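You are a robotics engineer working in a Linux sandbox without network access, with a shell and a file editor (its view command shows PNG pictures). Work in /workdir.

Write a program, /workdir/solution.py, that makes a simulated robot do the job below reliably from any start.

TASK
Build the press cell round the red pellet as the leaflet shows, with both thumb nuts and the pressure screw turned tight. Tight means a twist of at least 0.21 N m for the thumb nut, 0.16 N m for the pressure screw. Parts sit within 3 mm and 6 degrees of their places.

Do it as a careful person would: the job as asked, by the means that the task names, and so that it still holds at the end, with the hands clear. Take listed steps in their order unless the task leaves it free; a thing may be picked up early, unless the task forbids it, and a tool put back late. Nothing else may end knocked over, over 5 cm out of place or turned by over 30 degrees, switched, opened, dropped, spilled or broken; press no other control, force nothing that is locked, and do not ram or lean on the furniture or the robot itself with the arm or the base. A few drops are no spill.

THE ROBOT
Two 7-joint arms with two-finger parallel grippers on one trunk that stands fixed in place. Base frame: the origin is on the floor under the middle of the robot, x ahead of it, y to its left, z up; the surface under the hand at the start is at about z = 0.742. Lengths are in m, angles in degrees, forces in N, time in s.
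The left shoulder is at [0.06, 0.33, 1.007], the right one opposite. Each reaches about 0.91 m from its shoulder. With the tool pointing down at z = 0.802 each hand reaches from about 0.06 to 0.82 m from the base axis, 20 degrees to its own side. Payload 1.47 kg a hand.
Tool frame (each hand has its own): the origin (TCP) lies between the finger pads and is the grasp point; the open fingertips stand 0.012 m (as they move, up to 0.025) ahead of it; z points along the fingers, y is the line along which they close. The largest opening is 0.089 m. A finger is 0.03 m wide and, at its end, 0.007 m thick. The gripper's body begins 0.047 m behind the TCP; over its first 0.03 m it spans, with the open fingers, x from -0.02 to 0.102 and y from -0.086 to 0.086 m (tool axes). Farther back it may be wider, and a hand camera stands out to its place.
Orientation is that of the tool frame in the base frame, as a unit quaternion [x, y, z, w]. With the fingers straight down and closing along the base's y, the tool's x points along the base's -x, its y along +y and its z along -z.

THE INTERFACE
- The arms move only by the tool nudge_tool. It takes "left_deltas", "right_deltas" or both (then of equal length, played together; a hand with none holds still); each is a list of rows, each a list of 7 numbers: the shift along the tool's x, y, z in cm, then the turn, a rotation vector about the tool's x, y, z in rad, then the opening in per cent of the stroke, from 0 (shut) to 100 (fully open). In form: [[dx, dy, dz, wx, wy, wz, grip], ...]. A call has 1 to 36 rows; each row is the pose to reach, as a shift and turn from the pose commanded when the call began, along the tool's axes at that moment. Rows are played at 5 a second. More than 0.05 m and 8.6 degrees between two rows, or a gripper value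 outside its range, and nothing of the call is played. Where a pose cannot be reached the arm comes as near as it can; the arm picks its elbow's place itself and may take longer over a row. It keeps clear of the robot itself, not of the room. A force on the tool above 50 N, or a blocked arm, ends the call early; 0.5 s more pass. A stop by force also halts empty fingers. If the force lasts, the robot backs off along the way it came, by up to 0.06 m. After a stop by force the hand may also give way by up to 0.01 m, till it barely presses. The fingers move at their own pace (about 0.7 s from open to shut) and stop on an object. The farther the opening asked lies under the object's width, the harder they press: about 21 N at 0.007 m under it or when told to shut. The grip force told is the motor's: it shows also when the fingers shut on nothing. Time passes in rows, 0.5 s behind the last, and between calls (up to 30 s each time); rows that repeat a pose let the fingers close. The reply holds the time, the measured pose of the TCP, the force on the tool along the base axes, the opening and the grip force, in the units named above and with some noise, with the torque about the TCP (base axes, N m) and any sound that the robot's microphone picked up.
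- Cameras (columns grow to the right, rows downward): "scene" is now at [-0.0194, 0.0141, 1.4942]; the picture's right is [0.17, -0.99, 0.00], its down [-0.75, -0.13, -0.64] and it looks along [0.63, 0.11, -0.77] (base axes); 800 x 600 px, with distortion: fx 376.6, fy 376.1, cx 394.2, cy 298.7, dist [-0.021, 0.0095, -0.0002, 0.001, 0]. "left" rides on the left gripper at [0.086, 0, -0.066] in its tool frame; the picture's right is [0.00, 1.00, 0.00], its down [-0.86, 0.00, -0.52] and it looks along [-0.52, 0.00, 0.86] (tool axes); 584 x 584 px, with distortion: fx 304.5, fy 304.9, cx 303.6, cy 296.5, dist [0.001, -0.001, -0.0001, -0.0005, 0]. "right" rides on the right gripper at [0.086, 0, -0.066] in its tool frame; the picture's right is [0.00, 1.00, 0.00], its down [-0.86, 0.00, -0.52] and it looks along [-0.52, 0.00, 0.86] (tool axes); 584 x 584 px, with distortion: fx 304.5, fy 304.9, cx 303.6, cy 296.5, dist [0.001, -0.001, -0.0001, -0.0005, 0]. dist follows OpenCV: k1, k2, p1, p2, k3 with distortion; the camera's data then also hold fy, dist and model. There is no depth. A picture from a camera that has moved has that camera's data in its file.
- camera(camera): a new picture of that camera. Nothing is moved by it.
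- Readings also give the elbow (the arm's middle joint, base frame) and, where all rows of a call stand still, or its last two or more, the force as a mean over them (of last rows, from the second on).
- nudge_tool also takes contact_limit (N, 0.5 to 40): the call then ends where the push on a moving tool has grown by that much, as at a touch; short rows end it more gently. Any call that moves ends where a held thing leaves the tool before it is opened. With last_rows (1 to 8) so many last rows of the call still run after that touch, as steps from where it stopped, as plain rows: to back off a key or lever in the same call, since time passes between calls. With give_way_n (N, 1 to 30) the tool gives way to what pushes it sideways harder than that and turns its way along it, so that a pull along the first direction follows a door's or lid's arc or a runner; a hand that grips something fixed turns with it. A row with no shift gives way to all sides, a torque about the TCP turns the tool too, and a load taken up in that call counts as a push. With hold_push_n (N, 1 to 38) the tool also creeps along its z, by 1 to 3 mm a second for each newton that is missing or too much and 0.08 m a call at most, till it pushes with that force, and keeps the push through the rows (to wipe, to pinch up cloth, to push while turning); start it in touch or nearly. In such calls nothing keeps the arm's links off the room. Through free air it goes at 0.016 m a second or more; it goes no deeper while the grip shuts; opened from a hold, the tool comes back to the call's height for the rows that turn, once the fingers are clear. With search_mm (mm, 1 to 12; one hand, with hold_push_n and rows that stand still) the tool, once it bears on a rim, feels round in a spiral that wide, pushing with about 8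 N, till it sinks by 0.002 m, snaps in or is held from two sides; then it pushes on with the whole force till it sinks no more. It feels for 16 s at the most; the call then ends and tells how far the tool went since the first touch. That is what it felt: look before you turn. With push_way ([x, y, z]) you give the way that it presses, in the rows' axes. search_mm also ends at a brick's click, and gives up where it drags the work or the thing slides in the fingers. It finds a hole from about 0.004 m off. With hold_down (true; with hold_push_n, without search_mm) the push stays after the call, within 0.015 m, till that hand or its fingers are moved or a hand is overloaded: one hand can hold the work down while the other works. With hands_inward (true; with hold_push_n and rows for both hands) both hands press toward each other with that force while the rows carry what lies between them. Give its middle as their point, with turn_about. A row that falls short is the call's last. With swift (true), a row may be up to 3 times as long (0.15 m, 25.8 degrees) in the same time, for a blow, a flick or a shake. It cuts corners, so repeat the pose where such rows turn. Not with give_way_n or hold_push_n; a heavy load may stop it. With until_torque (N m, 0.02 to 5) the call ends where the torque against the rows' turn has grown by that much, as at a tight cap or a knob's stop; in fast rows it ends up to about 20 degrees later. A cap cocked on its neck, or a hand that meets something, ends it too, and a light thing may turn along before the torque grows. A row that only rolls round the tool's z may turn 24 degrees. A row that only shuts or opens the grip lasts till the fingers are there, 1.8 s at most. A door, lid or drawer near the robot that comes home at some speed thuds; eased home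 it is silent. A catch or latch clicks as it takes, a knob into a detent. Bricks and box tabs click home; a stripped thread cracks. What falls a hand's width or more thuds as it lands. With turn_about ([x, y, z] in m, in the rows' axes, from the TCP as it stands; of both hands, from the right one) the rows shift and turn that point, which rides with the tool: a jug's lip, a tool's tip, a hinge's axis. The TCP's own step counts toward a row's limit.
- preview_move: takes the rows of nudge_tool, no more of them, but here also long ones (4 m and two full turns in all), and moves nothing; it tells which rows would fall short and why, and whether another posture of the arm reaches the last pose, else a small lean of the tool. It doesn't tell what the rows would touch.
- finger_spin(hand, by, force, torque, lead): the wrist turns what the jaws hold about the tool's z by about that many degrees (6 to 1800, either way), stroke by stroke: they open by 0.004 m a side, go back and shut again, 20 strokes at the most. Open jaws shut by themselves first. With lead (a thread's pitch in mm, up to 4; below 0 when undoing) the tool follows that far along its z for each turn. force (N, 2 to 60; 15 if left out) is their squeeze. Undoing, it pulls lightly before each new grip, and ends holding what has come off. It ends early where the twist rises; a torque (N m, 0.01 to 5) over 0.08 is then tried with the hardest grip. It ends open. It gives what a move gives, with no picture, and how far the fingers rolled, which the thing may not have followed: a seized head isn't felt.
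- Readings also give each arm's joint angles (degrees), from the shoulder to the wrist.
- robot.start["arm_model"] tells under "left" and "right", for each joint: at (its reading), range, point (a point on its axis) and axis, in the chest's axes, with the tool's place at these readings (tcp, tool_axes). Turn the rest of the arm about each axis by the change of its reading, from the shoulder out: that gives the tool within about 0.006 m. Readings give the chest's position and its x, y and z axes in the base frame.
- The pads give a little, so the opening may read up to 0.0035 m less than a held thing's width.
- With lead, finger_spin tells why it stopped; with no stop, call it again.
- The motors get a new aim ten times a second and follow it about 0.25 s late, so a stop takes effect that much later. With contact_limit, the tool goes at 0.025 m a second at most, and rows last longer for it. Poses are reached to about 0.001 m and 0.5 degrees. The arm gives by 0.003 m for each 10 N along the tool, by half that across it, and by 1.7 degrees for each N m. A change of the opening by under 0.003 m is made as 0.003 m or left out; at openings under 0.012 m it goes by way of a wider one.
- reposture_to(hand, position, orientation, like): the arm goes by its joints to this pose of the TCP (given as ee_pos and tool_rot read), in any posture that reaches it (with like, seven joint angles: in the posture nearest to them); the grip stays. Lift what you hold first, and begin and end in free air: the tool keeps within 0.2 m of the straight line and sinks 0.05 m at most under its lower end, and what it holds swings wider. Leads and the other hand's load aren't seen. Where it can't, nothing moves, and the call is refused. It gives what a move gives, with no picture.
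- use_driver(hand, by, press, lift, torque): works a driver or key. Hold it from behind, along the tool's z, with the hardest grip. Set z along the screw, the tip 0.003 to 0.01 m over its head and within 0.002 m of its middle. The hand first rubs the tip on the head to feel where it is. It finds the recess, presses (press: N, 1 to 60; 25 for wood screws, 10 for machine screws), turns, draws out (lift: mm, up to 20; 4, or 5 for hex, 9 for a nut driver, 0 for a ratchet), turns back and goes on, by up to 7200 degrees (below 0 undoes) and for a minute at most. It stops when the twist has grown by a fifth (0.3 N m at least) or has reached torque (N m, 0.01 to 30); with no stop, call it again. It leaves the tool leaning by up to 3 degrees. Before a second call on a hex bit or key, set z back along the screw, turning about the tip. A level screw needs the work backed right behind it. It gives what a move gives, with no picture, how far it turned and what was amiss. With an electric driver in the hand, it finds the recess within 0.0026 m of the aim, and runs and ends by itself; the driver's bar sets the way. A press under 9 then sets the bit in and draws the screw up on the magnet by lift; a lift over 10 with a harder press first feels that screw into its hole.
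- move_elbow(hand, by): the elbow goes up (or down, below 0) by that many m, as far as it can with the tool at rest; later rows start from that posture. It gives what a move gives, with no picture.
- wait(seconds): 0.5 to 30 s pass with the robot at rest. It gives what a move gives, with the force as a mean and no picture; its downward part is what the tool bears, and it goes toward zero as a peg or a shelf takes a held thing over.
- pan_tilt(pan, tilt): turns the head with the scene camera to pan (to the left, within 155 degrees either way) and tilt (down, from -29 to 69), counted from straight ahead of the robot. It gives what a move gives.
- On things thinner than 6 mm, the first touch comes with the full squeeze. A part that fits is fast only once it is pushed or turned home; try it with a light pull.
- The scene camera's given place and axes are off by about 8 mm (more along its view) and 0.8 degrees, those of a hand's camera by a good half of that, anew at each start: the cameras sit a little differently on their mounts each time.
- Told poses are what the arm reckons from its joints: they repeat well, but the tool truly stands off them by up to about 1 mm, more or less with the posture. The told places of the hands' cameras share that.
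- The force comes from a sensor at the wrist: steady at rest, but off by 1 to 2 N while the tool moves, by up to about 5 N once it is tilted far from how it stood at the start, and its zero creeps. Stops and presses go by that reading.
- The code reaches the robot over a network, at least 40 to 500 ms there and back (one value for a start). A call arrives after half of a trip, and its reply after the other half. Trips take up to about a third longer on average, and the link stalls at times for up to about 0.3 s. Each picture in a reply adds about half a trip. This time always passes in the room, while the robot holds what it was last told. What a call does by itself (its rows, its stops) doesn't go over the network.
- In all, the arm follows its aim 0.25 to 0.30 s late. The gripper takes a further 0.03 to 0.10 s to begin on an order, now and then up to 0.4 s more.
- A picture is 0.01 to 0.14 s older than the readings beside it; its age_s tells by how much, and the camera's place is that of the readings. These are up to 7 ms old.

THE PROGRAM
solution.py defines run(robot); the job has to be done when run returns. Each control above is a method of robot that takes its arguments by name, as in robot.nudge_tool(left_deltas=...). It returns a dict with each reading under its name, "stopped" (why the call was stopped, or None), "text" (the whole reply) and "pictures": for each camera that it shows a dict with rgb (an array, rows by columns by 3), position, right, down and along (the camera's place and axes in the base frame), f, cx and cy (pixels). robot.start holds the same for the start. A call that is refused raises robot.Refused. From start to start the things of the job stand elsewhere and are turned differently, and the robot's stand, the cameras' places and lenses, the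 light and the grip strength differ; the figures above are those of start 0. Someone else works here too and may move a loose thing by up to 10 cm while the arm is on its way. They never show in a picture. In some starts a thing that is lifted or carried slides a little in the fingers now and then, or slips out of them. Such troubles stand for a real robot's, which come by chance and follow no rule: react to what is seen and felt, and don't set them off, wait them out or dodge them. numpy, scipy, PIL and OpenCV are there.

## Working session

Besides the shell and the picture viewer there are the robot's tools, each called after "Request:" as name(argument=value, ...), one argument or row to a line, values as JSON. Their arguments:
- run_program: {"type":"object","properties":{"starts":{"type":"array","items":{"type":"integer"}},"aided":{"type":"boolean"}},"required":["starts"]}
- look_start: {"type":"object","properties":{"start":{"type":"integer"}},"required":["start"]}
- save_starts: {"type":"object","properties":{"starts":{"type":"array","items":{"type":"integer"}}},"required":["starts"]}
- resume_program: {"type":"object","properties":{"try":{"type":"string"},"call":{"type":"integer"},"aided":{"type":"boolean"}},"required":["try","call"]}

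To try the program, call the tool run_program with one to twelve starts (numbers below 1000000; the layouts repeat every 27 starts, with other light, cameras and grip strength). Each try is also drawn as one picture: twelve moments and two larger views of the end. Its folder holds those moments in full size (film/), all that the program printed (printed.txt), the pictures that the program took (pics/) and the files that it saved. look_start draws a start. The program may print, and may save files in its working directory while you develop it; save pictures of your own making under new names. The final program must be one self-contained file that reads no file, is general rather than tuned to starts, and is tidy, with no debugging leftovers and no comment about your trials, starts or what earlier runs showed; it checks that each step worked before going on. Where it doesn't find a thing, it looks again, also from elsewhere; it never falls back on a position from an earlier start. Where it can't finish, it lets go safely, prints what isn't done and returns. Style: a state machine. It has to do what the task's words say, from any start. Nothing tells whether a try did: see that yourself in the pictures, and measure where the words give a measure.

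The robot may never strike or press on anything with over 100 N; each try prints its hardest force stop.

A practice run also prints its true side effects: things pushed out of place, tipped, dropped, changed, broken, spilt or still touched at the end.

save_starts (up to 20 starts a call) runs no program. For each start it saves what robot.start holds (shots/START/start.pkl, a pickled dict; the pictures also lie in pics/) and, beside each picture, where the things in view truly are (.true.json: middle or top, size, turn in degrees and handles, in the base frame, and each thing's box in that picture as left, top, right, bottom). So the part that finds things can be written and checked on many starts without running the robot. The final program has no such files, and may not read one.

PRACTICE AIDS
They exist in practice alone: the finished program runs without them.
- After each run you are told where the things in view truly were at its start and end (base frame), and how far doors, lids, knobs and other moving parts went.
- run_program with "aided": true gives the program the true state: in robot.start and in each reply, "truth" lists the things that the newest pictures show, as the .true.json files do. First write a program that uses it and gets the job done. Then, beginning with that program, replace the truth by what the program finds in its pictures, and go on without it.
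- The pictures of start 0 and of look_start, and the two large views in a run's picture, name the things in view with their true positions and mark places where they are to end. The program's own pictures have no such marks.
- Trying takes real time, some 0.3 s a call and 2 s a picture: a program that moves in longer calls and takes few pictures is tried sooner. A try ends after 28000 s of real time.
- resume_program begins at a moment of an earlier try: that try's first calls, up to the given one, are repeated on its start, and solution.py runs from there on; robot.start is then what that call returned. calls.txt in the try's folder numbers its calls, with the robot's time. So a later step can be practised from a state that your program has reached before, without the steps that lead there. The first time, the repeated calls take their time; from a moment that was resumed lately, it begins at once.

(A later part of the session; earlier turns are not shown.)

```bash
cd /workdir; awk '/^CARRY white/{p=1} /TRY white insulator 1.3/{p=0} /^GRASP steel anvil/{p=1} /TRY steel anvil 0.8/{p=0} /^CARRY beige/{p=1} /TRY beige sleeve 0.8/{p=0} p' runs/011_start1/log.txt | cut -c1-190
```

```text
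CARRY white insulator c54 t102
    c55 t104 l 5  [575.5 320.6 934.8] yaw88.8 [-0.1 -0.2] F [0.0, -0.3, -0.4] Mz -0.01 w 36.0 25.0 j  
    c56 t109 l 19  [499.   14.7 935.9] yaw-5.6 [0.  0.2] F [-0.1, -0.3, -0.2] Mz 0.0 w 36.0 25.0 j [18, 16, 20, 103, -6, 62, -146] 
    c57 t111 l 3  [498.4  14.8 860.2] yaw-5.5 [0.  0.1] F [0.1, -0.4, -0.2] Mz 0.0 w 36.0 24.7 j  
    pic 18 (c58)
    c59 t114 l 11  [498.7  14.9 859.7] yaw54.1 [ 0.1 -0.1] F [-0.1, -0.4, -0.1] Mz 0.01 w 36.0 25.0 j [28, 20, 8, 109, -4, 51, -88] 
    pic 19 (c60)
  HOLD True 19 [-0.   0.  29.7] moved [-0.1 -0.   0.1] [-0.  -0.1  0. ] score 0.60 true (array([-0.2, -0.2, 29.7]), 0)
  FIT frame [18, 19] [498.3  14.2 741.2] yaw11.0 tilt0.0 d [-0.3 -0.5  0.6] [ 0.  0. -0.] score 0.72 share 0.78
  held [-0.   0.  29.7] [-0.  -0.1  0. ] 
SEAT white insulator
    c61 t117 l 3  [498.8  13.7 789.5] yaw54.0 [ 0.1 -0.1] F [0.1, -0.3, -0.1] Mz 0.0 w 36.0 24.8 j  
    c62 t118 l 2  [498.4  15.1 788. ] yaw54.7 [-1.2  1.1] F [-0.1, -0.2, -0.1] Mz 0.0 w 36.0 24.7 j  
    c63 t120 l 2  [498.8  13.9 789.1] yaw53.7 [-0.2  0.2] F [0.0, -0.4, -0.3] Mz 0.0 w 36.0 25.1 j  
    c64 t121 l 2  [499.1  13.7 789.1] yaw54.2 [0.8 0.7] F [-0.1, -0.4, -0.4] Mz -0.01 w 36.0 24.5 j  
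    c65 t123 l 5 {'contact_limit': 3.0} [498.8  13.7 784.1] yaw54.2 [0.8 0.7] F [0.2, -0.4, 0.3] Mz -0.01 w 36.0 25.1 j  stopped in row 5 (left hand): touch
    c66 t124 l 2 {'contact_limit': 8} [499.1  13.5 784. ] yaw54.3 [0.6 0.3] F [-0.5, -0.2, 4.4] Mz -0.01 w 36.0 24.9 j  
    c67 t132 l 2 {'hold_push_n': 6, 'search_mm': 4} [496.5  14.1 784. ] yaw54.9 [ 0.3 -0.6] F [-0.3, -0.6, 0.8] Mz 0.02 w 36.0 24.8 j  stopped in row 2 (left hand): it sank and bears again, 
      | the left tool went since the first touch: [-0.0024, 0.0006, -0.0002]
      | stopped in row 2 (left hand): it sank and bears again, or is held from two sides; the commanded pose is now the measured one
  TRY white insulator 0 got [ 0.2 -0.4] 3N: 13.2 8N: 13.1 search: 13.1 at [-0.8  1.2] seat 11.5 entry 15.0
    c68 t133 l 2  [496.4  14.4 789. ] yaw54.9 [ 0.4 -0.6] F [-0.1, -0.4, -0.6] Mz 0.0 w 36.0 24.6 j  
    pic 20 (c69)
  HOLD True 20 [ 0.1  0.  29.7] moved [ 0.1 -0.  -0.1] [-0.   0.2  0. ] score 0.72 true (array([-0. ,  0.8, 29. ]), 0)
    c70 t135 l 1  [498.5  14.3 789.5] yaw54.4 [ 0.3 -0.1] F [0.1, -0.2, -0.2] Mz -0.01 w 36.0 24.8 j  
    c71 t136 l 2  [498.7  15.6 788.7] yaw54.4 [-0.9 -0.1] F [0.0, -0.3, -0.1] Mz 0.0 w 36.0 25.0 j  
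    c72 t138 l 2  [498.9  15.6 788.6] yaw53.9 [-1.5  0.4] F [-0.2, -0.2, -0.3] Mz 0.01 w 36.0 25.1 j  
    c73 t139 l 2  [499.   15.6 788.5] yaw53.9 [-1.   0.9] F [-0.1, -0.3, -0.2] Mz 0.01 w 36.0 24.9 j  
    c74 t141 l 5 {'contact_limit': 3.0} [498.8  15.4 787.8] yaw53.9 [-1.   0.9] F [-0.7, -0.1, 0.2] Mz 0.0 w 36.0 24.8 j  stopped in row 3 (left hand): touch
    c75 t142 l 4 {'contact_limit': 8} [498.5  15.  786.9] yaw53.9 [-1.   0.9] F [-0.7, 0.1, -0.3] Mz 0.01 w 36.0 24.8 j  stopped in row 4 (left hand): touch
    c76 t153 l 2 {'hold_push_n': 6, 'search_mm': 4} [496.8  15.5 784.1] yaw55.4 [-1.  -0.6] F [0.2, -0.9, 0.7] Mz 0.0 w 36.0 24.7 j  stopped in row 2 (left hand): it sank and bears again, or
      | the left tool went since the first touch: [-0.0016, 0.0004, -0.0002]
      | stopped in row 2 (left hand): it sank and bears again, or is held from two sides; the commanded pose is now the measured one
  TRY white insulator 0.8 got [0.7 0.3] 3N: 16.9 8N: 16.0 search: 13.2 at [-0.2  1.4] seat 11.5 entry 15.0
    c77 t154 l 2  [496.7  15.6 789.3] yaw55.4 [-1.1 -0.7] F [-0.1, -0.5, -0.3] Mz 0.01 w 36.0 24.3 j  
    pic 21 (c78)
  HOLD True 21 [ 0.1  0.  29.6] moved [-0.   0.  -0.1] [ 0.  -0.4  0. ] score 0.73 true (array([-0.7,  0.4, 30.3]), 1)
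    c79 t156 l 1  [498.4  13.3 789.3] yaw54.2 [-0.4 -0.1] F [-0.2, -0.3, -0.3] Mz 0.0 w 36.0 24.8 j  
    c80 t158 l 2  [498.3  14.1 789.1] yaw54.2 [0.6 0.7] F [0.0, -0.3, -0.4] Mz 0.0 w 36.0 24.4 j  
    c81 t159 l 2  [498.2  12.6 789. ] yaw54.3 [1.1 0.2] F [-0.1, -0.2, -0.2] Mz 0.0 w 36.0 25.2 j  
    c82 t160 l 2  [498.2  14.1 789. ] yaw54.2 [0.1 0.1] F [-0.2, -0.3, -0.3] Mz 0.01 w 36.0 25.4 j  
    c83 t162 l 5 {'contact_limit': 3.0} [498.   14.  787.1] yaw54.2 [0.2 0.1] F [-0.3, -0.3, -0.3] Mz 0.0 w 36.0 25.5 j  stopped in row 3 (left hand): touch
    c84 t164 l 4 {'contact_limit': 8} [498.   14.1 786.7] yaw54.2 [0.2 0.2] F [-0.7, 0.1, -0.3] Mz 0.0 w 36.0 25.1 j  stopped in row 4 (left hand): touch
    c85 t182 l 2 {'hold_push_n': 6, 'search_mm': 4} [495.2  14.4 783.8] yaw56.9 [ 0.9 -0.8] F [5.8, 9.0, 5.8] Mz 0.02 w 36.0 25.5 j  
      | the left tool went since the first touch: [-0.0029, 0.0002, 0.0]
  TRY white insulator 0.8 got [-0.2  0.1] 3N: 16.3 8N: 15.9 search: 13.0 at [-1.1  2.6] seat 11.5 entry 15.0
    c86 t183 l 2  [493.2  13.1 785. ] yaw56.7 [ 1.  -0.6] F [6.3, 4.8, -2.5] Mz -0.01 w 36.0 25.3 j  
    pic 22 (c87)
  HOLD True 22 [-1.1 -0.1 30.6] moved [-1.2 -0.1  1. ] [ 0.  -0.2  0. ] score 0.63 true (array([-0.2,  0.7, 30. ]), 1)
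    c88 t185 l 1  [491.9   7.3 791.5] yaw53.7 [-0.8  0.5] F [0.1, -0.1, -0.5] Mz 0.0 w 36.0 24.5 j  
    c89 t186 l 2  [494.4   9.4 789.5] yaw54.8 [ 0.3 -0.5] F [-0.1, -0.3, -0.4] Mz 0.0 w 36.0 24.9 j  
    c90 t188 l 2  [496.3  11.5 789.7] yaw55.7 [1.3 0. ] F [-0.1, -0.4, -0.4] Mz 0.0 w 36.0 24.3 j  
    c91 t189 l 2  [496.   13.5 790.5] yaw54.7 [ 0.2 -0. ] F [-0.2, -0.3, -0.4] Mz 0.0 w 36.0 25.3 j  
    c92 t191 l 6 {'contact_limit': 3.0} [496.5  13.5 788. ] yaw54.7 [ 0.2 -0. ] F [-0.3, 0.0, 0.1] Mz -0.01 w 36.0 24.6 j  stopped in row 4 (left hand): touch
    c93 t193 l 4 {'contact_limit': 8} [497.   13.1 788. ] yaw54.7 [ 0.2 -0. ] F [-0.1, -0.1, 0.7] Mz 0.0 w 36.0 25.0 j  stopped in row 4 (left hand): touch
    c94 t205 l 2 {'hold_push_n': 6, 'search_mm': 4} [492.8  13.9 784.1] yaw55.8 [-0.1 -1.3] F [0.9, -0.8, 0.3] Mz 0.0 w 36.0 24.8 j  stopped in row 2 (left hand): it sank and bears again, or
      | the left tool went since the first touch: [-0.0037, 0.0007, -0.0039]
      | stopped in row 2 (left hand): it sank and bears again, or is held from two sides; the commanded pose is now the measured one
GRASP steel anvil c134 t313
    c135 t318 l 10  [640.1 379.6 860.6] yaw119.0 [0.2 0. ] F [0.1, -0.2, -0.2] Mz -0.01 w 88.8 0.0 j [0, 28, -6, 98, 3, 55, -68] 
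    pic 30 (c136)
    c137 t322 l 11  [640.2 380.9 859.8] yaw179.1 [-0.3 -0.2] F [-0.1, 0.0, -0.2] Mz -0.01 w 88.8 0.1 j [8, 28, -15, 98, 9, 55, -12] 
    pic 31 (c138)
  FIT steel anvil [30, 31] [640.  380.8 744.1] yaw0.0 tilt0.0 d [-0.1  0.7 -1.6] [0. 0. 0.] score 0.46 share 1.00
    c139 t324 l 3  [640.2 380.9 803.7] yaw179.0 [0.  0.1] F [0.1, -0.1, -0.1] Mz 0.0 w 24.7 0.1 j  
    c140 t328 l 14 {'contact_limit': 3.0} [639.9 380.7 783.1] yaw179.0 [0.  0.2] F [-0.1, -0.2, 0.1] Mz 0.0 w 24.7 0.1 j [6, 36, -13, 100, 11, 46, -13] stopped in row 14 (left hand): touch
    c141 t329 l 3  [639.1 380.6 859.8] yaw179.0 [-0.  -0.2] F [-0.2, 0.1, -0.5] Mz -0.01 w 24.7 0.1 j  
FIND_PART steel anvil c141 t329
    c142 t334 l 20  [640.6 380.  935.3] yaw65.0 [ 0.2 -0.1] F [0.0, 0.0, -0.5] Mz -0.01 w 88.8 0.0 j [-8, 23, 4, 92, -2, 65, -118] 
    pic 32 (c143)
  SPOT red pellet [[638, 319]]
  SPOT blue jacket [[702, 379]]
  SPOT beige sleeve []
  SPOT black insulator [[578, 383]]
  SPOT brass plunger [[699, 255]]
  SPOT steel anvil [[640, 381], [635, 318]]
GRASP steel anvil c143 t334
    c144 t338 l 10  [639.9 379.9 860.5] yaw118.9 [-0.   0.2] F [-0.3, -0.1, 0.0] Mz -0.01 w 88.8 0.0 j [-2, 28, -4, 98, 2, 55, -67] 
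    pic 33 (c145)
    c146 t342 l 11  [640.7 381.5 859.5] yaw179.1 [ 0. -0.] F [-0.1, 0.0, -0.1] Mz -0.01 w 88.8 0.1 j [8, 29, -16, 98, 9, 55, -12] 
    pic 34 (c147)
  FIT steel anvil [33, 34] [640.5 380.7 745.1] yaw0.0 tilt0.0 d [ 0.2 -0.  -0.6] [0. 0. 0.] score 0.48 share 1.00
    c148 t344 l 3  [640.5 380.3 804.6] yaw178.9 [0.  0.1] F [0.1, 0.2, -0.4] Mz -0.01 w 24.5 0.0 j  
    c149 t348 l 14 {'contact_limit': 3.0} [639.8 380.3 783.3] yaw178.9 [0.  0.1] F [-0.2, -0.1, -0.1] Mz -0.01 w 24.5 0.1 j [7, 36, -14, 100, 11, 46, -13] 
    c150 t349 l 1  [641.2 380.3 782.8] yaw178.9 [ 0. -0.] F [-0.3, -0.2, 0.8] Mz -0.01 w 24.7 0.0 j  
    c151 t351 l 2  [640. 380. 783.] yaw178.9 [ 0.5 -0.5] F [-0.2, -0.2, 0.2] Mz -0.01 w 24.7 0.3 j  
    c152 t352 l 2  [641.3 381.5 783. ] yaw178.9 [-0.5  0.5] F [-0.2, 0.2, 0.4] Mz -0.01 w 24.7 0.1 j  
    c153 t354 l 2  [639.6 380.8 783.2] yaw178.9 [ 0. -0.] F [-0.4, 0.2, 0.0] Mz -0.02 w 24.7 0.3 j  
    c154 t355 l 3  [639.7 380.4 784.3] yaw178.9 [-0.  -0.1] F [0.5, -0.1, 1.8] Mz -0.02 w 12.7 25.1 j  
    c155 t357 l 4  [640.2 380.3 812.3] yaw178.9 [ 0. -0.] F [-0.3, 0.0, -1.1] Mz 0.01 w 12.7 24.9 j  
    pic 35 (c156)
  HOLD True 35 [ 0.5 -0.  38.9] moved [-0.2 -0.  -0.3] [ 0.   2.6 -0. ] score 0.65 true (array([-0.2,  0.3, 37.8]), 0)
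  held [ 0.5 -0.  38.9] [ 0.   2.6 -0. ] 
CARRY steel anvil c156 t357
    c157 t360 l 5  [639.4 380.4 935.1] yaw179.0 [0.  0.1] F [-0.3, 0.1, -1.1] Mz -0.01 w 12.7 24.8 j  
    c158 t368 l 36  [497.8  14.5 934.4] yaw-6.1 [ 0.1 -0.5] F [-0.1, -0.2, -0.9] Mz 0.01 w 12.7 24.9 j [18, 15, 20, 104, -6, 61, -146] 
    c159 t370 l 3  [497.8  14.1 860.1] yaw-5.4 [0.1 0.3] F [-0.4, 0.2, -0.6] Mz -0.01 w 12.7 25.0 j  
    pic 36 (c160)
    c161 t374 l 11  [498.4  14.7 859.6] yaw54.0 [-0.2 -0.2] F [-0.5, 0.1, -0.8] Mz -0.01 w 12.7 24.6 j [28, 20, 8, 110, -4, 50, -88] 
    pic 37 (c162)
  HOLD True 37 [-0.3 -0.1 39.6] moved [-0.8 -0.1  0.7] [-0.   2.6  0. ] score 0.56 true (array([ 0.8, -0. , 38.1]), 0)
  FIT frame [36, 37] [497.7  14.7 741. ] yaw11.1 tilt0.0 d [-0.5  0.6 -0.1] [0.  0.  0.1] score 0.31 share 0.70
  FIT white insulator [36, 37] [498.   14.3 753. ] yaw54.4 tilt0.0 d [-0.1 -0.5  0.2] [0. 0. 0.] score 0.51 share 1.00
  held [-0.3 -0.1 39.6] [-0.   2.6  0. ] 
SEAT steel anvil
    c163 t376 l 2  [497.   12.5 808.6] yaw54.4 [ 1.9 -1.4] F [0.3, 0.4, -0.8] Mz -0.01 w 12.7 24.6 j  
    c164 t377 l 2  [496.6  12.3 808.8] yaw53.9 [ 2.4 -1. ] F [-0.4, 0.0, -0.9] Mz -0.01 w 12.7 24.7 j  
    c165 t378 l 2  [496.5  12.3 808.6] yaw52.8 [ 2.9 -1.5] F [-0.2, -0.2, -0.9] Mz 0.0 w 12.7 24.2 j  
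    c166 t380 l 2  [496.7  12.4 809.4] yaw53.9 [ 2.5 -1.9] F [-0.3, -0.1, -0.9] Mz -0.02 w 12.7 25.3 j  
    c167 t381 l 7 {'contact_limit': 3.0} [497.1  12.1 806.3] yaw53.9 [ 2.5 -1.9] F [-0.3, -0.2, -0.1] Mz 0.0 w 12.7 24.6 j  stopped in row 4 (left hand): touch
    c168 t383 l 4 {'contact_limit': 8} [497.7  12.  806.1] yaw53.8 [ 2.3 -2.2] F [-0.6, -0.4, 0.1] Mz -0.01 w 12.7 24.8 j  stopped in row 4 (left hand): touch
    c169 t395 l 2 {'hold_push_n': 6, 'search_mm': 4} [491.9  13.3 801.1] yaw54.7 [ 2.6 -2.8] F [0.2, -0.2, 0.9] Mz 0.0 w 12.7 24.9 j  stopped in row 2 (left hand): it sank and bears again, o
      | the left tool went since the first touch: [-0.0061, 0.0012, -0.005]
      | stopped in row 2 (left hand): it sank and bears again, or is held from two sides; the commanded pose is now the measured one
  TRY steel anvil 0 got [ 0.2 -0.2] 3N: 25.7 8N: 25.5 search: 20.6 at [-1.5  3.8] seat 20.3 entry 25.0
    c170 t397 l 3  [492.   12.7 809.4] yaw54.6 [ 2.6 -2.8] F [-0.4, -0.3, -1.1] Mz 0.0 w 12.7 24.5 j  
    pic 38 (c171)
  HOLD True 38 [ 0.4 -0.1 39.7] moved [0.8 0.  0.1] [-0.   5.1  0. ] score 0.79 true (array([-0.1,  0.3, 38. ]), 2)
    c172 t399 l 1  [496.4  13.1 808.5] yaw54.2 [ 4.1 -2.7] F [-0.3, -0.2, -0.9] Mz 0.0 w 12.7 25.2 j  
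    c173 t400 l 2  [496.4  11.9 808.1] yaw54.6 [ 5.1 -3.2] F [-0.4, -0.2, -1.0] Mz -0.01 w 12.7 25.1 j  
    c174 t401 l 2  [496.4  12.9 809.5] yaw54.1 [ 4.  -2.8] F [-0.2, -0.1, -0.9] Mz 0.0 w 12.7 24.7 j  
    c175 t403 l 2  [495.9  12.6 807.9] yaw54.6 [ 3.5 -2.3] F [-0.4, 0.0, -1.0] Mz 0.01 w 12.7 25.6 j  
    c176 t404 l 5 {'contact_limit': 3.0} [496.3  12.5 806. ] yaw54.6 [ 3.5 -2.3] F [-0.2, -0.1, -0.1] Mz -0.01 w 12.7 24.9 j  stopped in row 4 (left hand): touch
    c177 t406 l 4 {'contact_limit': 8} [497.1  11.9 806. ] yaw54.6 [ 3.5 -2.3] F [-0.7, 0.1, 0.2] Mz -0.01 w 12.7 24.6 j  stopped in row 4 (left hand): touch
    c178 t417 l 2 {'hold_push_n': 6, 'search_mm': 4} [491.6  12.3 801.4] yaw55.1 [ 3.5 -2.6] F [0.8, -0.2, 0.1] Mz 0.0 w 12.7 24.8 j  stopped in row 2 (left hand): it sank and bears again, o
      | the left tool went since the first touch: [-0.005, 0.0001, -0.0043]
      | stopped in row 2 (left hand): it sank and bears again, or is held from two sides; the commanded pose is now the measured one
CARRY beige sleeve c251 t598
    c252 t601 l 5  [573.8 258.6 934.5] yaw82.3 [0.  0.2] F [-0.1, 0.1, -0.7] Mz -0.03 w 24.5 24.7 j  
    c253 t605 l 18  [497.8  14.8 935.1] yaw-5.5 [-0.2 -0.2] F [-0.5, 0.3, -0.3] Mz -0.01 w 24.5 24.5 j [18, 15, 20, 104, -6, 61, -146] 
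    c254 t607 l 3  [498.   14.6 868.5] yaw-6.0 [-0.1 -0.1] F [0.0, 0.3, -0.1] Mz -0.01 w 24.5 24.8 j  
    pic 51 (c255)
    c256 t611 l 11  [497.6  15.1 867.3] yaw54.1 [0.2 0.2] F [-0.3, 0.2, -0.5] Mz -0.01 w 24.5 24.9 j [25, 20, 12, 109, -5, 52, -87] 
    pic 52 (c257)
  HOLD True 52 [-0.   0.  39.6] moved [-0.2 -0.   0.5] [ 0.   1.2 -0. ] score 0.70 true (array([ 0.4,  0.3, 39.3]), 0)
  FIT frame [51, 52] [497.3  14.4 741.3] yaw11.1 tilt0.0 d [-0.5 -0.2  0.3] [ 0.   0.  -0.1] score 0.35 share 0.69
  FIT steel anvil [51, 52] [496.6  14.3 761.7] yaw11.1 tilt0.0 d [-0.6  0.1  0.1] [0. 0. 0.] score 0.03 share 0.88
  held [-0.   0.  39.6] [ 0.   1.2 -0. ] 
SEAT beige sleeve
    c258 t613 l 2  [496.5  13.6 831.2] yaw54.2 [ 0.9 -0.8] F [-0.2, 0.2, -0.2] Mz 0.0 w 24.5 24.5 j  
    c259 t614 l 2  [496.7  13.9 831.3] yaw55.0 [ 1.  -1.2] F [-0.3, 0.1, -0.3] Mz -0.02 w 24.5 24.5 j  
    c260 t616 l 2  [496.9  14.  831.2] yaw54.6 [ 0.5 -0.7] F [-0.1, 0.1, -0.3] Mz -0.01 w 24.5 24.9 j  
    c261 t618 l 8 {'contact_limit': 3.0} [497.2  13.7 829.2] yaw54.6 [ 0.5 -0.7] F [0.0, 0.3, 0.1] Mz -0.01 w 24.5 25.1 j  stopped in row 4 (left hand): touch
    c262 t620 l 7 {'contact_limit': 8} [497.8  13.1 829. ] yaw54.6 [ 0.5 -0.7] F [0.0, 0.2, 0.5] Mz -0.02 w 24.5 25.2 j  stopped in row 5 (left hand): touch
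    c263 t629 l 2 {'hold_push_n': 6, 'search_mm': 4} [494.6  16.8 814.1] yaw54.5 [-0.  -0.4] F [-0.3, -0.4, 1.3] Mz -0.01 w 24.0 25.4 j  stopped in row 2 (left hand): it sank and bears again
      | the left tool went since the first touch: [-0.0027, 0.0039, -0.0147]
      | stopped in row 2 (left hand): it sank and bears again, or is held from two sides; the commanded pose is now the measured one
  TRY beige sleeve 0 got [ 0.  -0.1] 3N: 48.2 8N: 48.0 search: 33.1 at [0.6 3.3] seat 31.5 entry 47.5
    c264 t631 l 5  [495.2  16.8 832.3] yaw54.5 [-0.  -0.4] F [-0.3, 0.2, -0.5] Mz -0.01 w 24.0 24.5 j  
    pic 53 (c265)
  HOLD True 53 [ 0.7 -0.1 39.2] moved [ 0.8 -0.1 -0.5] [0.  2.7 0. ] score 0.63 true (array([ 0. ,  0.4, 39.3]), 2)
    c266 t633 l 1  [497.1  15.  830.8] yaw54.2 [ 2.3 -1.8] F [-0.1, 0.4, -0.4] Mz 0.0 w 24.0 24.6 j  
    c267 t635 l 2  [496.2  13.5 830.5] yaw54.7 [ 2.8 -0.7] F [-0.1, 0.1, -0.3] Mz 0.0 w 24.0 25.7 j  
    c268 t636 l 2  [497.4  14.4 830.6] yaw55.7 [ 1.7 -0.8] F [-0.1, 0.0, -0.2] Mz -0.01 w 24.0 25.2 j  
    c269 t638 l 2  [496.2  14.1 830.6] yaw54.7 [ 2.2 -1.3] F [-0.1, 0.3, -0.4] Mz -0.01 w 24.0 25.0 j  
    c270 t639 l 8 {'contact_limit': 3.0} [496.4  13.9 828.7] yaw54.7 [ 2.2 -1.3] F [-0.1, 0.2, 0.2] Mz -0.01 w 24.0 24.9 j  stopped in row 4 (left hand): touch
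    c271 t641 l 7 {'contact_limit': 8} [496.7  13.9 828.7] yaw54.7 [ 2.2 -1.5] F [0.1, 0.1, 0.3] Mz -0.01 w 24.0 25.1 j  stopped in row 5 (left hand): touch
    c272 t647 l 2 {'hold_push_n': 6, 'search_mm': 4} [494.   15.6 813.7] yaw54.6 [ 1.5 -1.3] F [0.0, -0.4, 0.6] Mz 0.0 w 24.0 25.0 j  stopped in row 2 (left hand): it sank and bears again, o
      | the left tool went since the first touch: [-0.0028, 0.002, -0.0148]
      | stopped in row 2 (left hand): it sank and bears again, or is held from two sides; the commanded pose is now the measured one
```

```bash
cd /workdir && ls . dev runs && cat dev/build.py && cat dev/p1_vision.py
```

```text
.:
dev
pics
runs
shots
solution.py
start0

dev:
L.py
ba.pkl
ba.py
base.py
build.py
cam.py
e1.py
e2.py
fing.pkl
fing.py
geo.py
geo2.py
geo3.py
mont.py
mounts.pkl
p1_vision.py
p2_parts.py
p3_arm.py
p4_job.py
p9_dev.py
shapes0.py
t1.py
t2.py
t3.py
t4.py
t5.py
t6.py
view.py

runs:
002_start1
004_start0
005_start0
006_start0
006_start1
006_start2
006_start5
007_start0
008_start0
009_start0
010_start0
011_start1
"""build.py [final] [stop=state:index] [resume=runs/X/s0123_state.pkl] [exp=file]"""
import sys,os
a=dict(x.split('=') if '=' in x else (x,1) for x in sys.argv[1:])
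s=''.join(open(f'/workdir/dev/{f}.py').read() for f in ('p1_vision','p2_parts','p3_arm','p4_job'))
if 'final' not in a:
    st=a.get('stop'); st=(st.split(':')[0],int(st.split(':')[1])) if st else None
    r=a.get('resume'); r=(os.path.basename(r)[6:-4],open(r,'rb').read()) if r else None
    s+=f"\nSTOP_AT={st!r}\nRESUME={r!r}\nEXPERIMENT=None\nSTATES='prepare find_frame draw_frame find_part grasp carry seat search tighten release inspect lost put_back review withdraw give_up reseat'.split()\n"
    s+=open('/workdir/dev/p9_dev.py').read()
    if 'exp' in a: s+=open(a['exp']).read()
open('/workdir/solution.py','w').write(s); compile(s,'solution.py','exec')
"""Builds the press cell round the red pellet, as a state machine.

Each hand camera is calibrated on its own fingers.  Things are found and
measured by fitting their outlines to the pictures, set down by touch, and
checked in a new picture before the next step of the leaflet begins.
Lengths are in m, except in the tables of shapes, which are in mm.
"""
from collections import Counter
from dataclasses import dataclass
from itertools import product

import cv2
import numpy as np
from scipy.spatial.transform import Rotation

MM = 0.001
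UP = np.array([0.0, 0.0, 1.0])
BENCH_Z = 0.742
TRAY_FLOOR = 0.0035


# ------------------------------------------------------------------ geometry

def turn(vector_deg):
    return Rotation.from_rotvec(np.radians(vector_deg)).as_matrix()


def heading(deg):
    return np.array([np.cos(np.radians(deg)), np.sin(np.radians(deg)), 0.0])


def bearing(vector):
    return float(np.degrees(np.arctan2(vector[1], vector[0])))


def wrapped(deg, period=360.0):
    return (deg + period / 2) % period - period / 2


def apart(a, b):
    """The level distance between two points."""
    return float(np.hypot(a[0] - b[0], a[1] - b[1]))


def at_height(point, z):
    return np.array([point[0], point[1], z])


@dataclass
class Pose:
    pos: np.ndarray
    rot: np.ndarray

    @staticmethod
    def upright(pos, yaw=0.0):
        return Pose(np.array(pos, float), turn(UP * yaw))

    @property
    def yaw(self):
        return bearing(self.rot[:, 0])

    @property
    def tilt(self):
        return float(np.degrees(np.arccos(min(1.0, abs(self.rot[2, 2])))))

    def outer(self, points):
        return np.asarray(points) @ self.rot.T + self.pos

    def inner(self, points):
        return (np.asarray(points) - self.pos) @ self.rot

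    def inverse(self):
        return Pose(-self.rot.T @ self.pos, self.rot.T)

    def __matmul__(self, other):
        return Pose(self.outer(other.pos), self.rot @ other.rot)

    def moved(self, step):
        """Shifted (mm) and turned (degrees) along its own axes."""
        return self @ Pose(step[:3] * MM, turn(step[3:]))


def rays_hit_box(points, eye, box):
    """Whether the lines from the points to the eye pass through the box."""
    ray = eye - points
    ray = np.where(np.abs(ray) < 1e-9, 1e-9, ray)
    a, b = (box[0::2] - points) / ray, (box[1::2] - points) / ray
    return np.minimum(a, b).max(-1).clip(0) < np.maximum(a, b).min(-1).clip(max=1)


def rays_hit_tube(points, eye, tube):
    x, bore, radius, foot, top = tube
    ray, start = eye - points, points[:, :2] - [x, 0.0]
    rise = np.where(np.abs(ray[:, 2]) < 1e-9, 1e-9, ray[:, 2])
    a, b = (foot - points[:, 2]) / rise, (top - points[:, 2]) / rise
    first, last = np.minimum(a, b).clip(0), np.maximum(a, b).clip(max=1)
    nearest = -(start * ray[:, :2]).sum(1) / ((ray[:, :2] ** 2).sum(1) + 1e-12)
    spans = [np.hypot(*(start + t[:, None] * ray[:, :2]).T)
             for t in (first, last, np.clip(nearest, first, last))]
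    return (first < last) & (spans[2] < radius) & (np.maximum(spans[0], spans[1]) > bore)


class Shape:
    """A part's body and edges, from the middle of its underside.

    tubes: (x, bore radius, radius, foot, top); rims: round edges that show from
    above (x, radius, z); hems: those lower down; slab: (half length, half width, foot, top).
    """
    SKIN = 0.4 * MM

    def __init__(self, tubes, rims, hems=(), slab=None):
        self.tubes = np.array(tubes) * MM
        self.rims = np.array(rims) * MM
        self.rings = np.array([*rims, *hems]) * MM
        self.slab = None if slab is None else np.array(slab) * MM

    def hides(self, points, eye):
        hidden = np.zeros(len(points), bool)
        for tube in self.tubes:
            skin = self.SKIN * np.array([0, tube[1] > 0, -1, 1, -1])
            hidden |= rays_hit_tube(points, eye, tube + skin)
        if self.slab is not None:
            length, width, foot, top = self.slab + self.SKIN * np.array([-1, -1, 1, -1])
            hidden |= rays_hit_box(points, eye, np.array([-length, length, -width, width, foot, top]))
        return hidden

    def outline(self, eye):
        """Points and directions of the edges that face the eye."""
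        points, ways = [], []

        def line(a, b, spacing):
            a, b = np.array(a), np.array(b)
            count = max(2, int(np.linalg.norm(b - a) / spacing))
            points.append(np.linspace(a, b, count))
            ways.append(np.tile((b - a) / np.linalg.norm(b - a), (count, 1)))

        for x, radius, z in self.rings:
            angles = np.linspace(0, 2 * np.pi, int(16 + 2400 * radius), endpoint=False)
            cos, sin = np.cos(angles), np.sin(angles)
            points.append(np.c_[x + radius * cos, radius * sin, z + 0 * cos])
            ways.append(np.c_[-sin, cos, 0 * cos])
        for x, _, radius, foot, top in self.tubes:
            span = np.hypot(eye[0] - x, eye[1])
            if span > 2 * radius and (top - foot) * span > 0.003 * np.linalg.norm(eye):
                for side in (1, -1):
                    angle = np.arctan2(eye[1], eye[0] - x) + side * np.arccos(radius / span)
                    rim = [x + radius * np.cos(angle), radius * np.sin(angle)]
                    line(rim + [foot + 1.5 * MM], rim + [top - 1.5 * MM], 0.0015 + (top - foot) / 40)
        if self.slab is not None:
            length, width, foot, top = self.slab
            corner = 7 * MM
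            for z in (foot, top):
                for side in (1, -1):
                    line([corner - length, side * width, z], [length - corner, side * width, z], 0.004)
                    line([side * length, corner - width, z], [side * length, width - corner, z], 0.002)
        points, ways = np.vstack(points), np.vstack(ways)
        shown = ~self.hides(points, eye)
        return points[shown], ways[shown]


# ------------------------------------------------------- the hand and its camera

STROKE = 0.089
CAMERA_MOUNT = Pose(np.array([0.086, 0.0, -0.066]),
                    turn([0, -31.15, 0]) @ turn([0, 0, 90]))

# Straight edges of one finger's outline (mm, from its pad with the jaws open),
# each with the number of points that are measured on it.
FINGER_EDGES = [((-14.3, 0.0, -19.3), (-14.3, 0.0, 7.7), 14),
                ((-10.8, 0.05, 12.2), (11.2, 0.05, 12.2), 10),
                ((15.5, 2.5, 11.75), (15.5, 5.5, 11.75), 3),
                ((16.25, 6.9, 9.7), (16.25, 6.9, -1.3), 6),
                ((8.25, 13.9, -0.3), (8.25, 13.9, -19.3), 10),
                ((8.65, 19.5, -32.9), (8.65, 29.0, -42.4), 8)]
FINGER_BOXES = np.array([(-16, 17, -0.6, 8, -28, 13), (-10, 10, 0, 15, -40, 4),
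                         (-13, 14, 2, 21, -48, -22), (-13, 14, 8, 44, -62, -35)]) * MM
PALM_BOX = np.array([-22, 22, -56, 56, -150, -45]) * MM


def finger_advance(width):
    """How far the fingers stand ahead of where they are when fully open."""
    return np.sqrt(0.055 ** 2 - (width / 2 - 0.009) ** 2) - 0.04204


def tip_ahead(width):
    return 0.012 + finger_advance(width)


def finger_outline(width):
    points, ways = [], []
    for side in (1, -1):
        for a, b, count in FINGER_EDGES:
            line = np.linspace(a, b, count) * MM + [0, width / 2, finger_advance(width)]
            way = (line[-1] - line[0]) / np.linalg.norm(line[-1] - line[0])
            points.append(line * [1, side, 1])
            ways.append(np.tile(way * [side, 1, side], (count, 1)))
    return np.vstack(points), np.vstack(ways)


def hand_boxes(width):
    boxes = FINGER_BOXES + np.repeat([0, width / 2, finger_advance(width)], 2)
    return [PALM_BOX, *boxes, *(boxes[:, [0, 1, 3, 2, 4, 5]] * [1, 1, -1, -1, 1, 1])]


def sample(image, pixels, how=cv2.INTER_LINEAR):
    flat = pixels.reshape(1, -1, 2).astype(np.float32)
    parts = [cv2.remap(image, flat[:, i:i + 30000], None, how, borderMode=cv2.BORDER_REPLICATE)
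             for i in range(0, flat.shape[1], 30000)]
    return np.concatenate(parts, 1).reshape(*pixels.shape[:-1], -1)


class Picture:
    """A hand camera's picture, with the place of the tool and of the camera."""

    def __init__(self, shot, tcp, width, mount):
        self.rgb = shot["rgb"].astype(np.float32)
        self.lens = (shot["f"], shot.get("fy", shot["f"]), shot["cx"], shot["cy"],
                     *shot.get("dist", [0] * 5))
        axes = Rotation.from_matrix(np.c_[shot["right"], shot["down"], shot["along"]]).as_matrix()
        self.tool = Pose(np.array(tcp, float), axes @ CAMERA_MOUNT.rot.T)
        self.camera = self.tool @ mount
        self.width = width
        self.smooth = cv2.GaussianBlur(self.rgb, (0, 0), 0.7)
        steps = np.linalg.norm(self.smooth[:, 1:] - self.smooth[:, :-1], axis=2)
        self.grain = max(0.8, float(np.median(steps)))
        self.covers = []

    def to_pixels(self, points):
        """From the camera's own axes to pixels."""
        fx, fy, cx, cy, k1, k2, p1, p2, k3 = self.lens
        depth = np.maximum(points[..., 2], 0.01)
        x, y = (points[..., 0] / depth).clip(-3, 3), (points[..., 1] / depth).clip(-3, 3)
        r2 = x * x + y * y
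        scale = 1 + r2 * (k1 + r2 * (k2 + r2 * k3))
        return np.stack([cx + fx * (x * scale + 2 * p1 * x * y + p2 * (r2 + 2 * x * x)),
                         cy + fy * (y * scale + 2 * p2 * x * y + p1 * (r2 + 2 * y * y))], -1)

    def project(self, points):
        return self.to_pixels(self.camera.inner(points))

    def colours(self, points):
        return sample(self.smooth, self.project(points))

    def shows(self, points):
        """Which points are in the picture, and behind neither the hand nor a known thing."""
        pixels = self.project(points)
        shown = ((pixels > 5) & (pixels < np.array(self.rgb.shape[1::-1]) - 6)).all(1)
        local, eye = self.tool.inner(points), self.tool.inner(self.camera.pos)
        for box in hand_boxes(self.width):
            shown &= ~rays_hit_box(local, eye, box)
        for shape, pose in self.covers:
            shown &= ~shape.hides(pose.inner(points), pose.inner(self.camera.pos))
        return shown

    def edges(self, pixels, normals, reach, brightening=False):
        """The offset and strength of the likeliest edge across each outline point."""
        across = np.arange(-reach - 1.5, reach + 1.51, 0.5)
        along = normals[:, ::-1] * [1, -1]
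        grid = (pixels[:, None, None] + across[:, None, None] * normals[:, None, None]
                + np.array([-1.0, 0.0, 1.0])[:, None] * along[:, None, None])
        profile = sample(self.rgb, grid, cv2.INTER_CUBIC).mean(2)
        step = profile[:, 2:] - profile[:, :-2]
        size = step.mean(2) if brightening else np.linalg.norm(step, axis=2)
        before, here, after, across = size[:, :-2], size[:, 1:-1], size[:, 2:], across[2:-2]
        peaks = here * ((here >= before) & (here > after))
        pick = np.arange(len(pixels)), np.argmax(peaks * np.exp(-0.7 * (across / reach) ** 2), 1)
        bend = np.minimum(before[pick] - 2 * here[pick] + after[pick], -1e-6)
        return across[pick[1]] + (0.25 * (before[pick] - after[pick]) / bend).clip(-0.5, 0.5), peaks[pick]

    def agreement(self, pixels, normals):
        """For each outline point, from -1 to 1: whether an edge runs along it."""
        along = normals[:, ::-1] * [1, -1]
        power = [((sample(self.smooth, pixels + way) - sample(self.smooth, pixels - way)) ** 2).sum(1)
                 for way in (0.8 * normals, 0.8 * along)]
        return (power[0] - 3 * power[1]) / (power[0] + 3 * power[1] + (4 * self.grain) ** 2)


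def with_normals(project, points, ways):
    pixels = project(points)
    along = project(points + 0.1 * MM * ways) - pixels
    along /= np.linalg.norm(along, axis=1, keepdims=True) + 1e-12
    return pixels, along[:, ::-1] * [1, -1]


def robust_step(residuals, values, spread, scale, rounds=4):
    """Least squares that discounts outliers; spread is how far each value may be from zero."""
    values, free = values.copy(), np.flatnonzero(spread)
    base = residuals(values)
    slopes = np.stack([(residuals(values + 0.01 * np.eye(len(values))[i]) - base) / 0.01 for i in free], 1)
    step = np.zeros(len(free))
    for k in range(rounds):
        weights = 1 / (1 + ((base + slopes @ step) / (scale * (2 if k == 0 else 1))) ** 2)
        prior = 1 / spread[free] ** 2
        step = -np.linalg.solve(slopes.T @ (slopes * weights[:, None]) + np.diag(prior),
                                slopes.T @ (weights * base) + prior * values[free])
    values[free] += step
    return values


def calibrate(pictures):
    """The camera's true mount, from the fingers' outline; and the share of it that fits."""
    first = pictures[0]
    points, ways = finger_outline(first.width)
    _, normals = with_normals(lambda p: first.to_pixels(CAMERA_MOUNT.inner(p)), points, ways)
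    shifts = np.stack(np.meshgrid(*[np.arange(-15, 15.1, 1.25)] * 3), -1).reshape(-1, 3)
    pixels = first.to_pixels(CAMERA_MOUNT.inner(points) - shifts[:, None] * MM)
    light = np.log(8 + first.smooth.mean(2))
    contrast = (sample(light, pixels + 2 * normals) - sample(light, pixels - 2 * normals)).clip(-0.5, 0.5)
    values = np.r_[shifts[np.argmax(contrast.mean((1, 2)))], np.zeros(3 + len(pictures))]
    spread = np.r_[[25.0] * 3, [2.0] * 3, [0.6] * len(pictures)]

    def outline(values, i):
        mount = CAMERA_MOUNT.moved(values[:6])
        return with_normals(lambda p: pictures[i].to_pixels(mount.inner(p)),
                            *finger_outline(pictures[i].width + values[6 + i] * MM))

    for reach in (5, 4, 3, 2, 2):
        found = []
        for i, picture in enumerate(pictures):
            pixels, normals = outline(values, i)
            offsets, strength = picture.edges(pixels, normals, reach, brightening=True)
            found.append((pixels + offsets[:, None] * normals, normals, strength > 2 * picture.grain))

        def misses(values):
            return np.concatenate([((outline(values, i)[0] - marks) * normals).sum(1)[clear]
                                   for i, (marks, normals, clear) in enumerate(found)])

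        values = robust_step(misses, values, spread, reach / 5)
    return CAMERA_MOUNT.moved(values[:6]), np.sum(np.abs(misses(values)) < 0.6) / (len(points) * len(pictures))


# --------------------------------------------------------------- measuring things

@dataclass
class Match:
    pose: Pose
    score: float  # how well the picture's edges follow the outline, up to 1
    share: float  # how much of the outline is in view


def fit(pictures, shape, guess, spread, reaches=(4, 2.5, 1.5)):
    """Fits a shape's outline to pictures.

    spread: how far the pose may differ from the guess along (mm) and about
    (degrees) its own axes; a zero holds that value.
    """
    spread = np.array(spread, float)
    values = np.zeros(6)

    def visible(picture, pose):
        points, ways = shape.outline(pose.inner(picture.camera.pos))
        shown = picture.shows(pose.outer(points))
        pixels, normals = with_normals(lambda p: picture.project(pose.outer(p)), points[shown], ways[shown])
        return points[shown], pixels, normals, shown.mean()

    for reach in reaches:
        found = []
        for picture in pictures:
            points, pixels, normals, _ = visible(picture, guess.moved(values))
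            if len(points) >= 8:
                offsets, strength = picture.edges(pixels, normals, reach)
                clear = strength > 3 * picture.grain
                found.append((picture, points[clear], (pixels + offsets[:, None] * normals)[clear], normals[clear]))
        if sum(len(entry[1]) for entry in found) < 8:
            return Match(guess, 0.0, 0.0)

        def misses(values):
            pose = guess.moved(values)
            return np.concatenate([((picture.project(pose.outer(points)) - marks) * normals).sum(1)
                                   for picture, points, marks, normals in found])

        values = robust_step(misses, values, spread / 2, reach / 2.5)
    pose = guess.moved(values)
    views = [(picture, *visible(picture, pose)) for picture in pictures]
    votes = [picture.agreement(pixels, normals) for picture, points, pixels, normals, _ in views if len(points)]
    return Match(pose, float(np.concatenate(votes).mean()) if votes else 0.0, max(view[4] for view in views))
```

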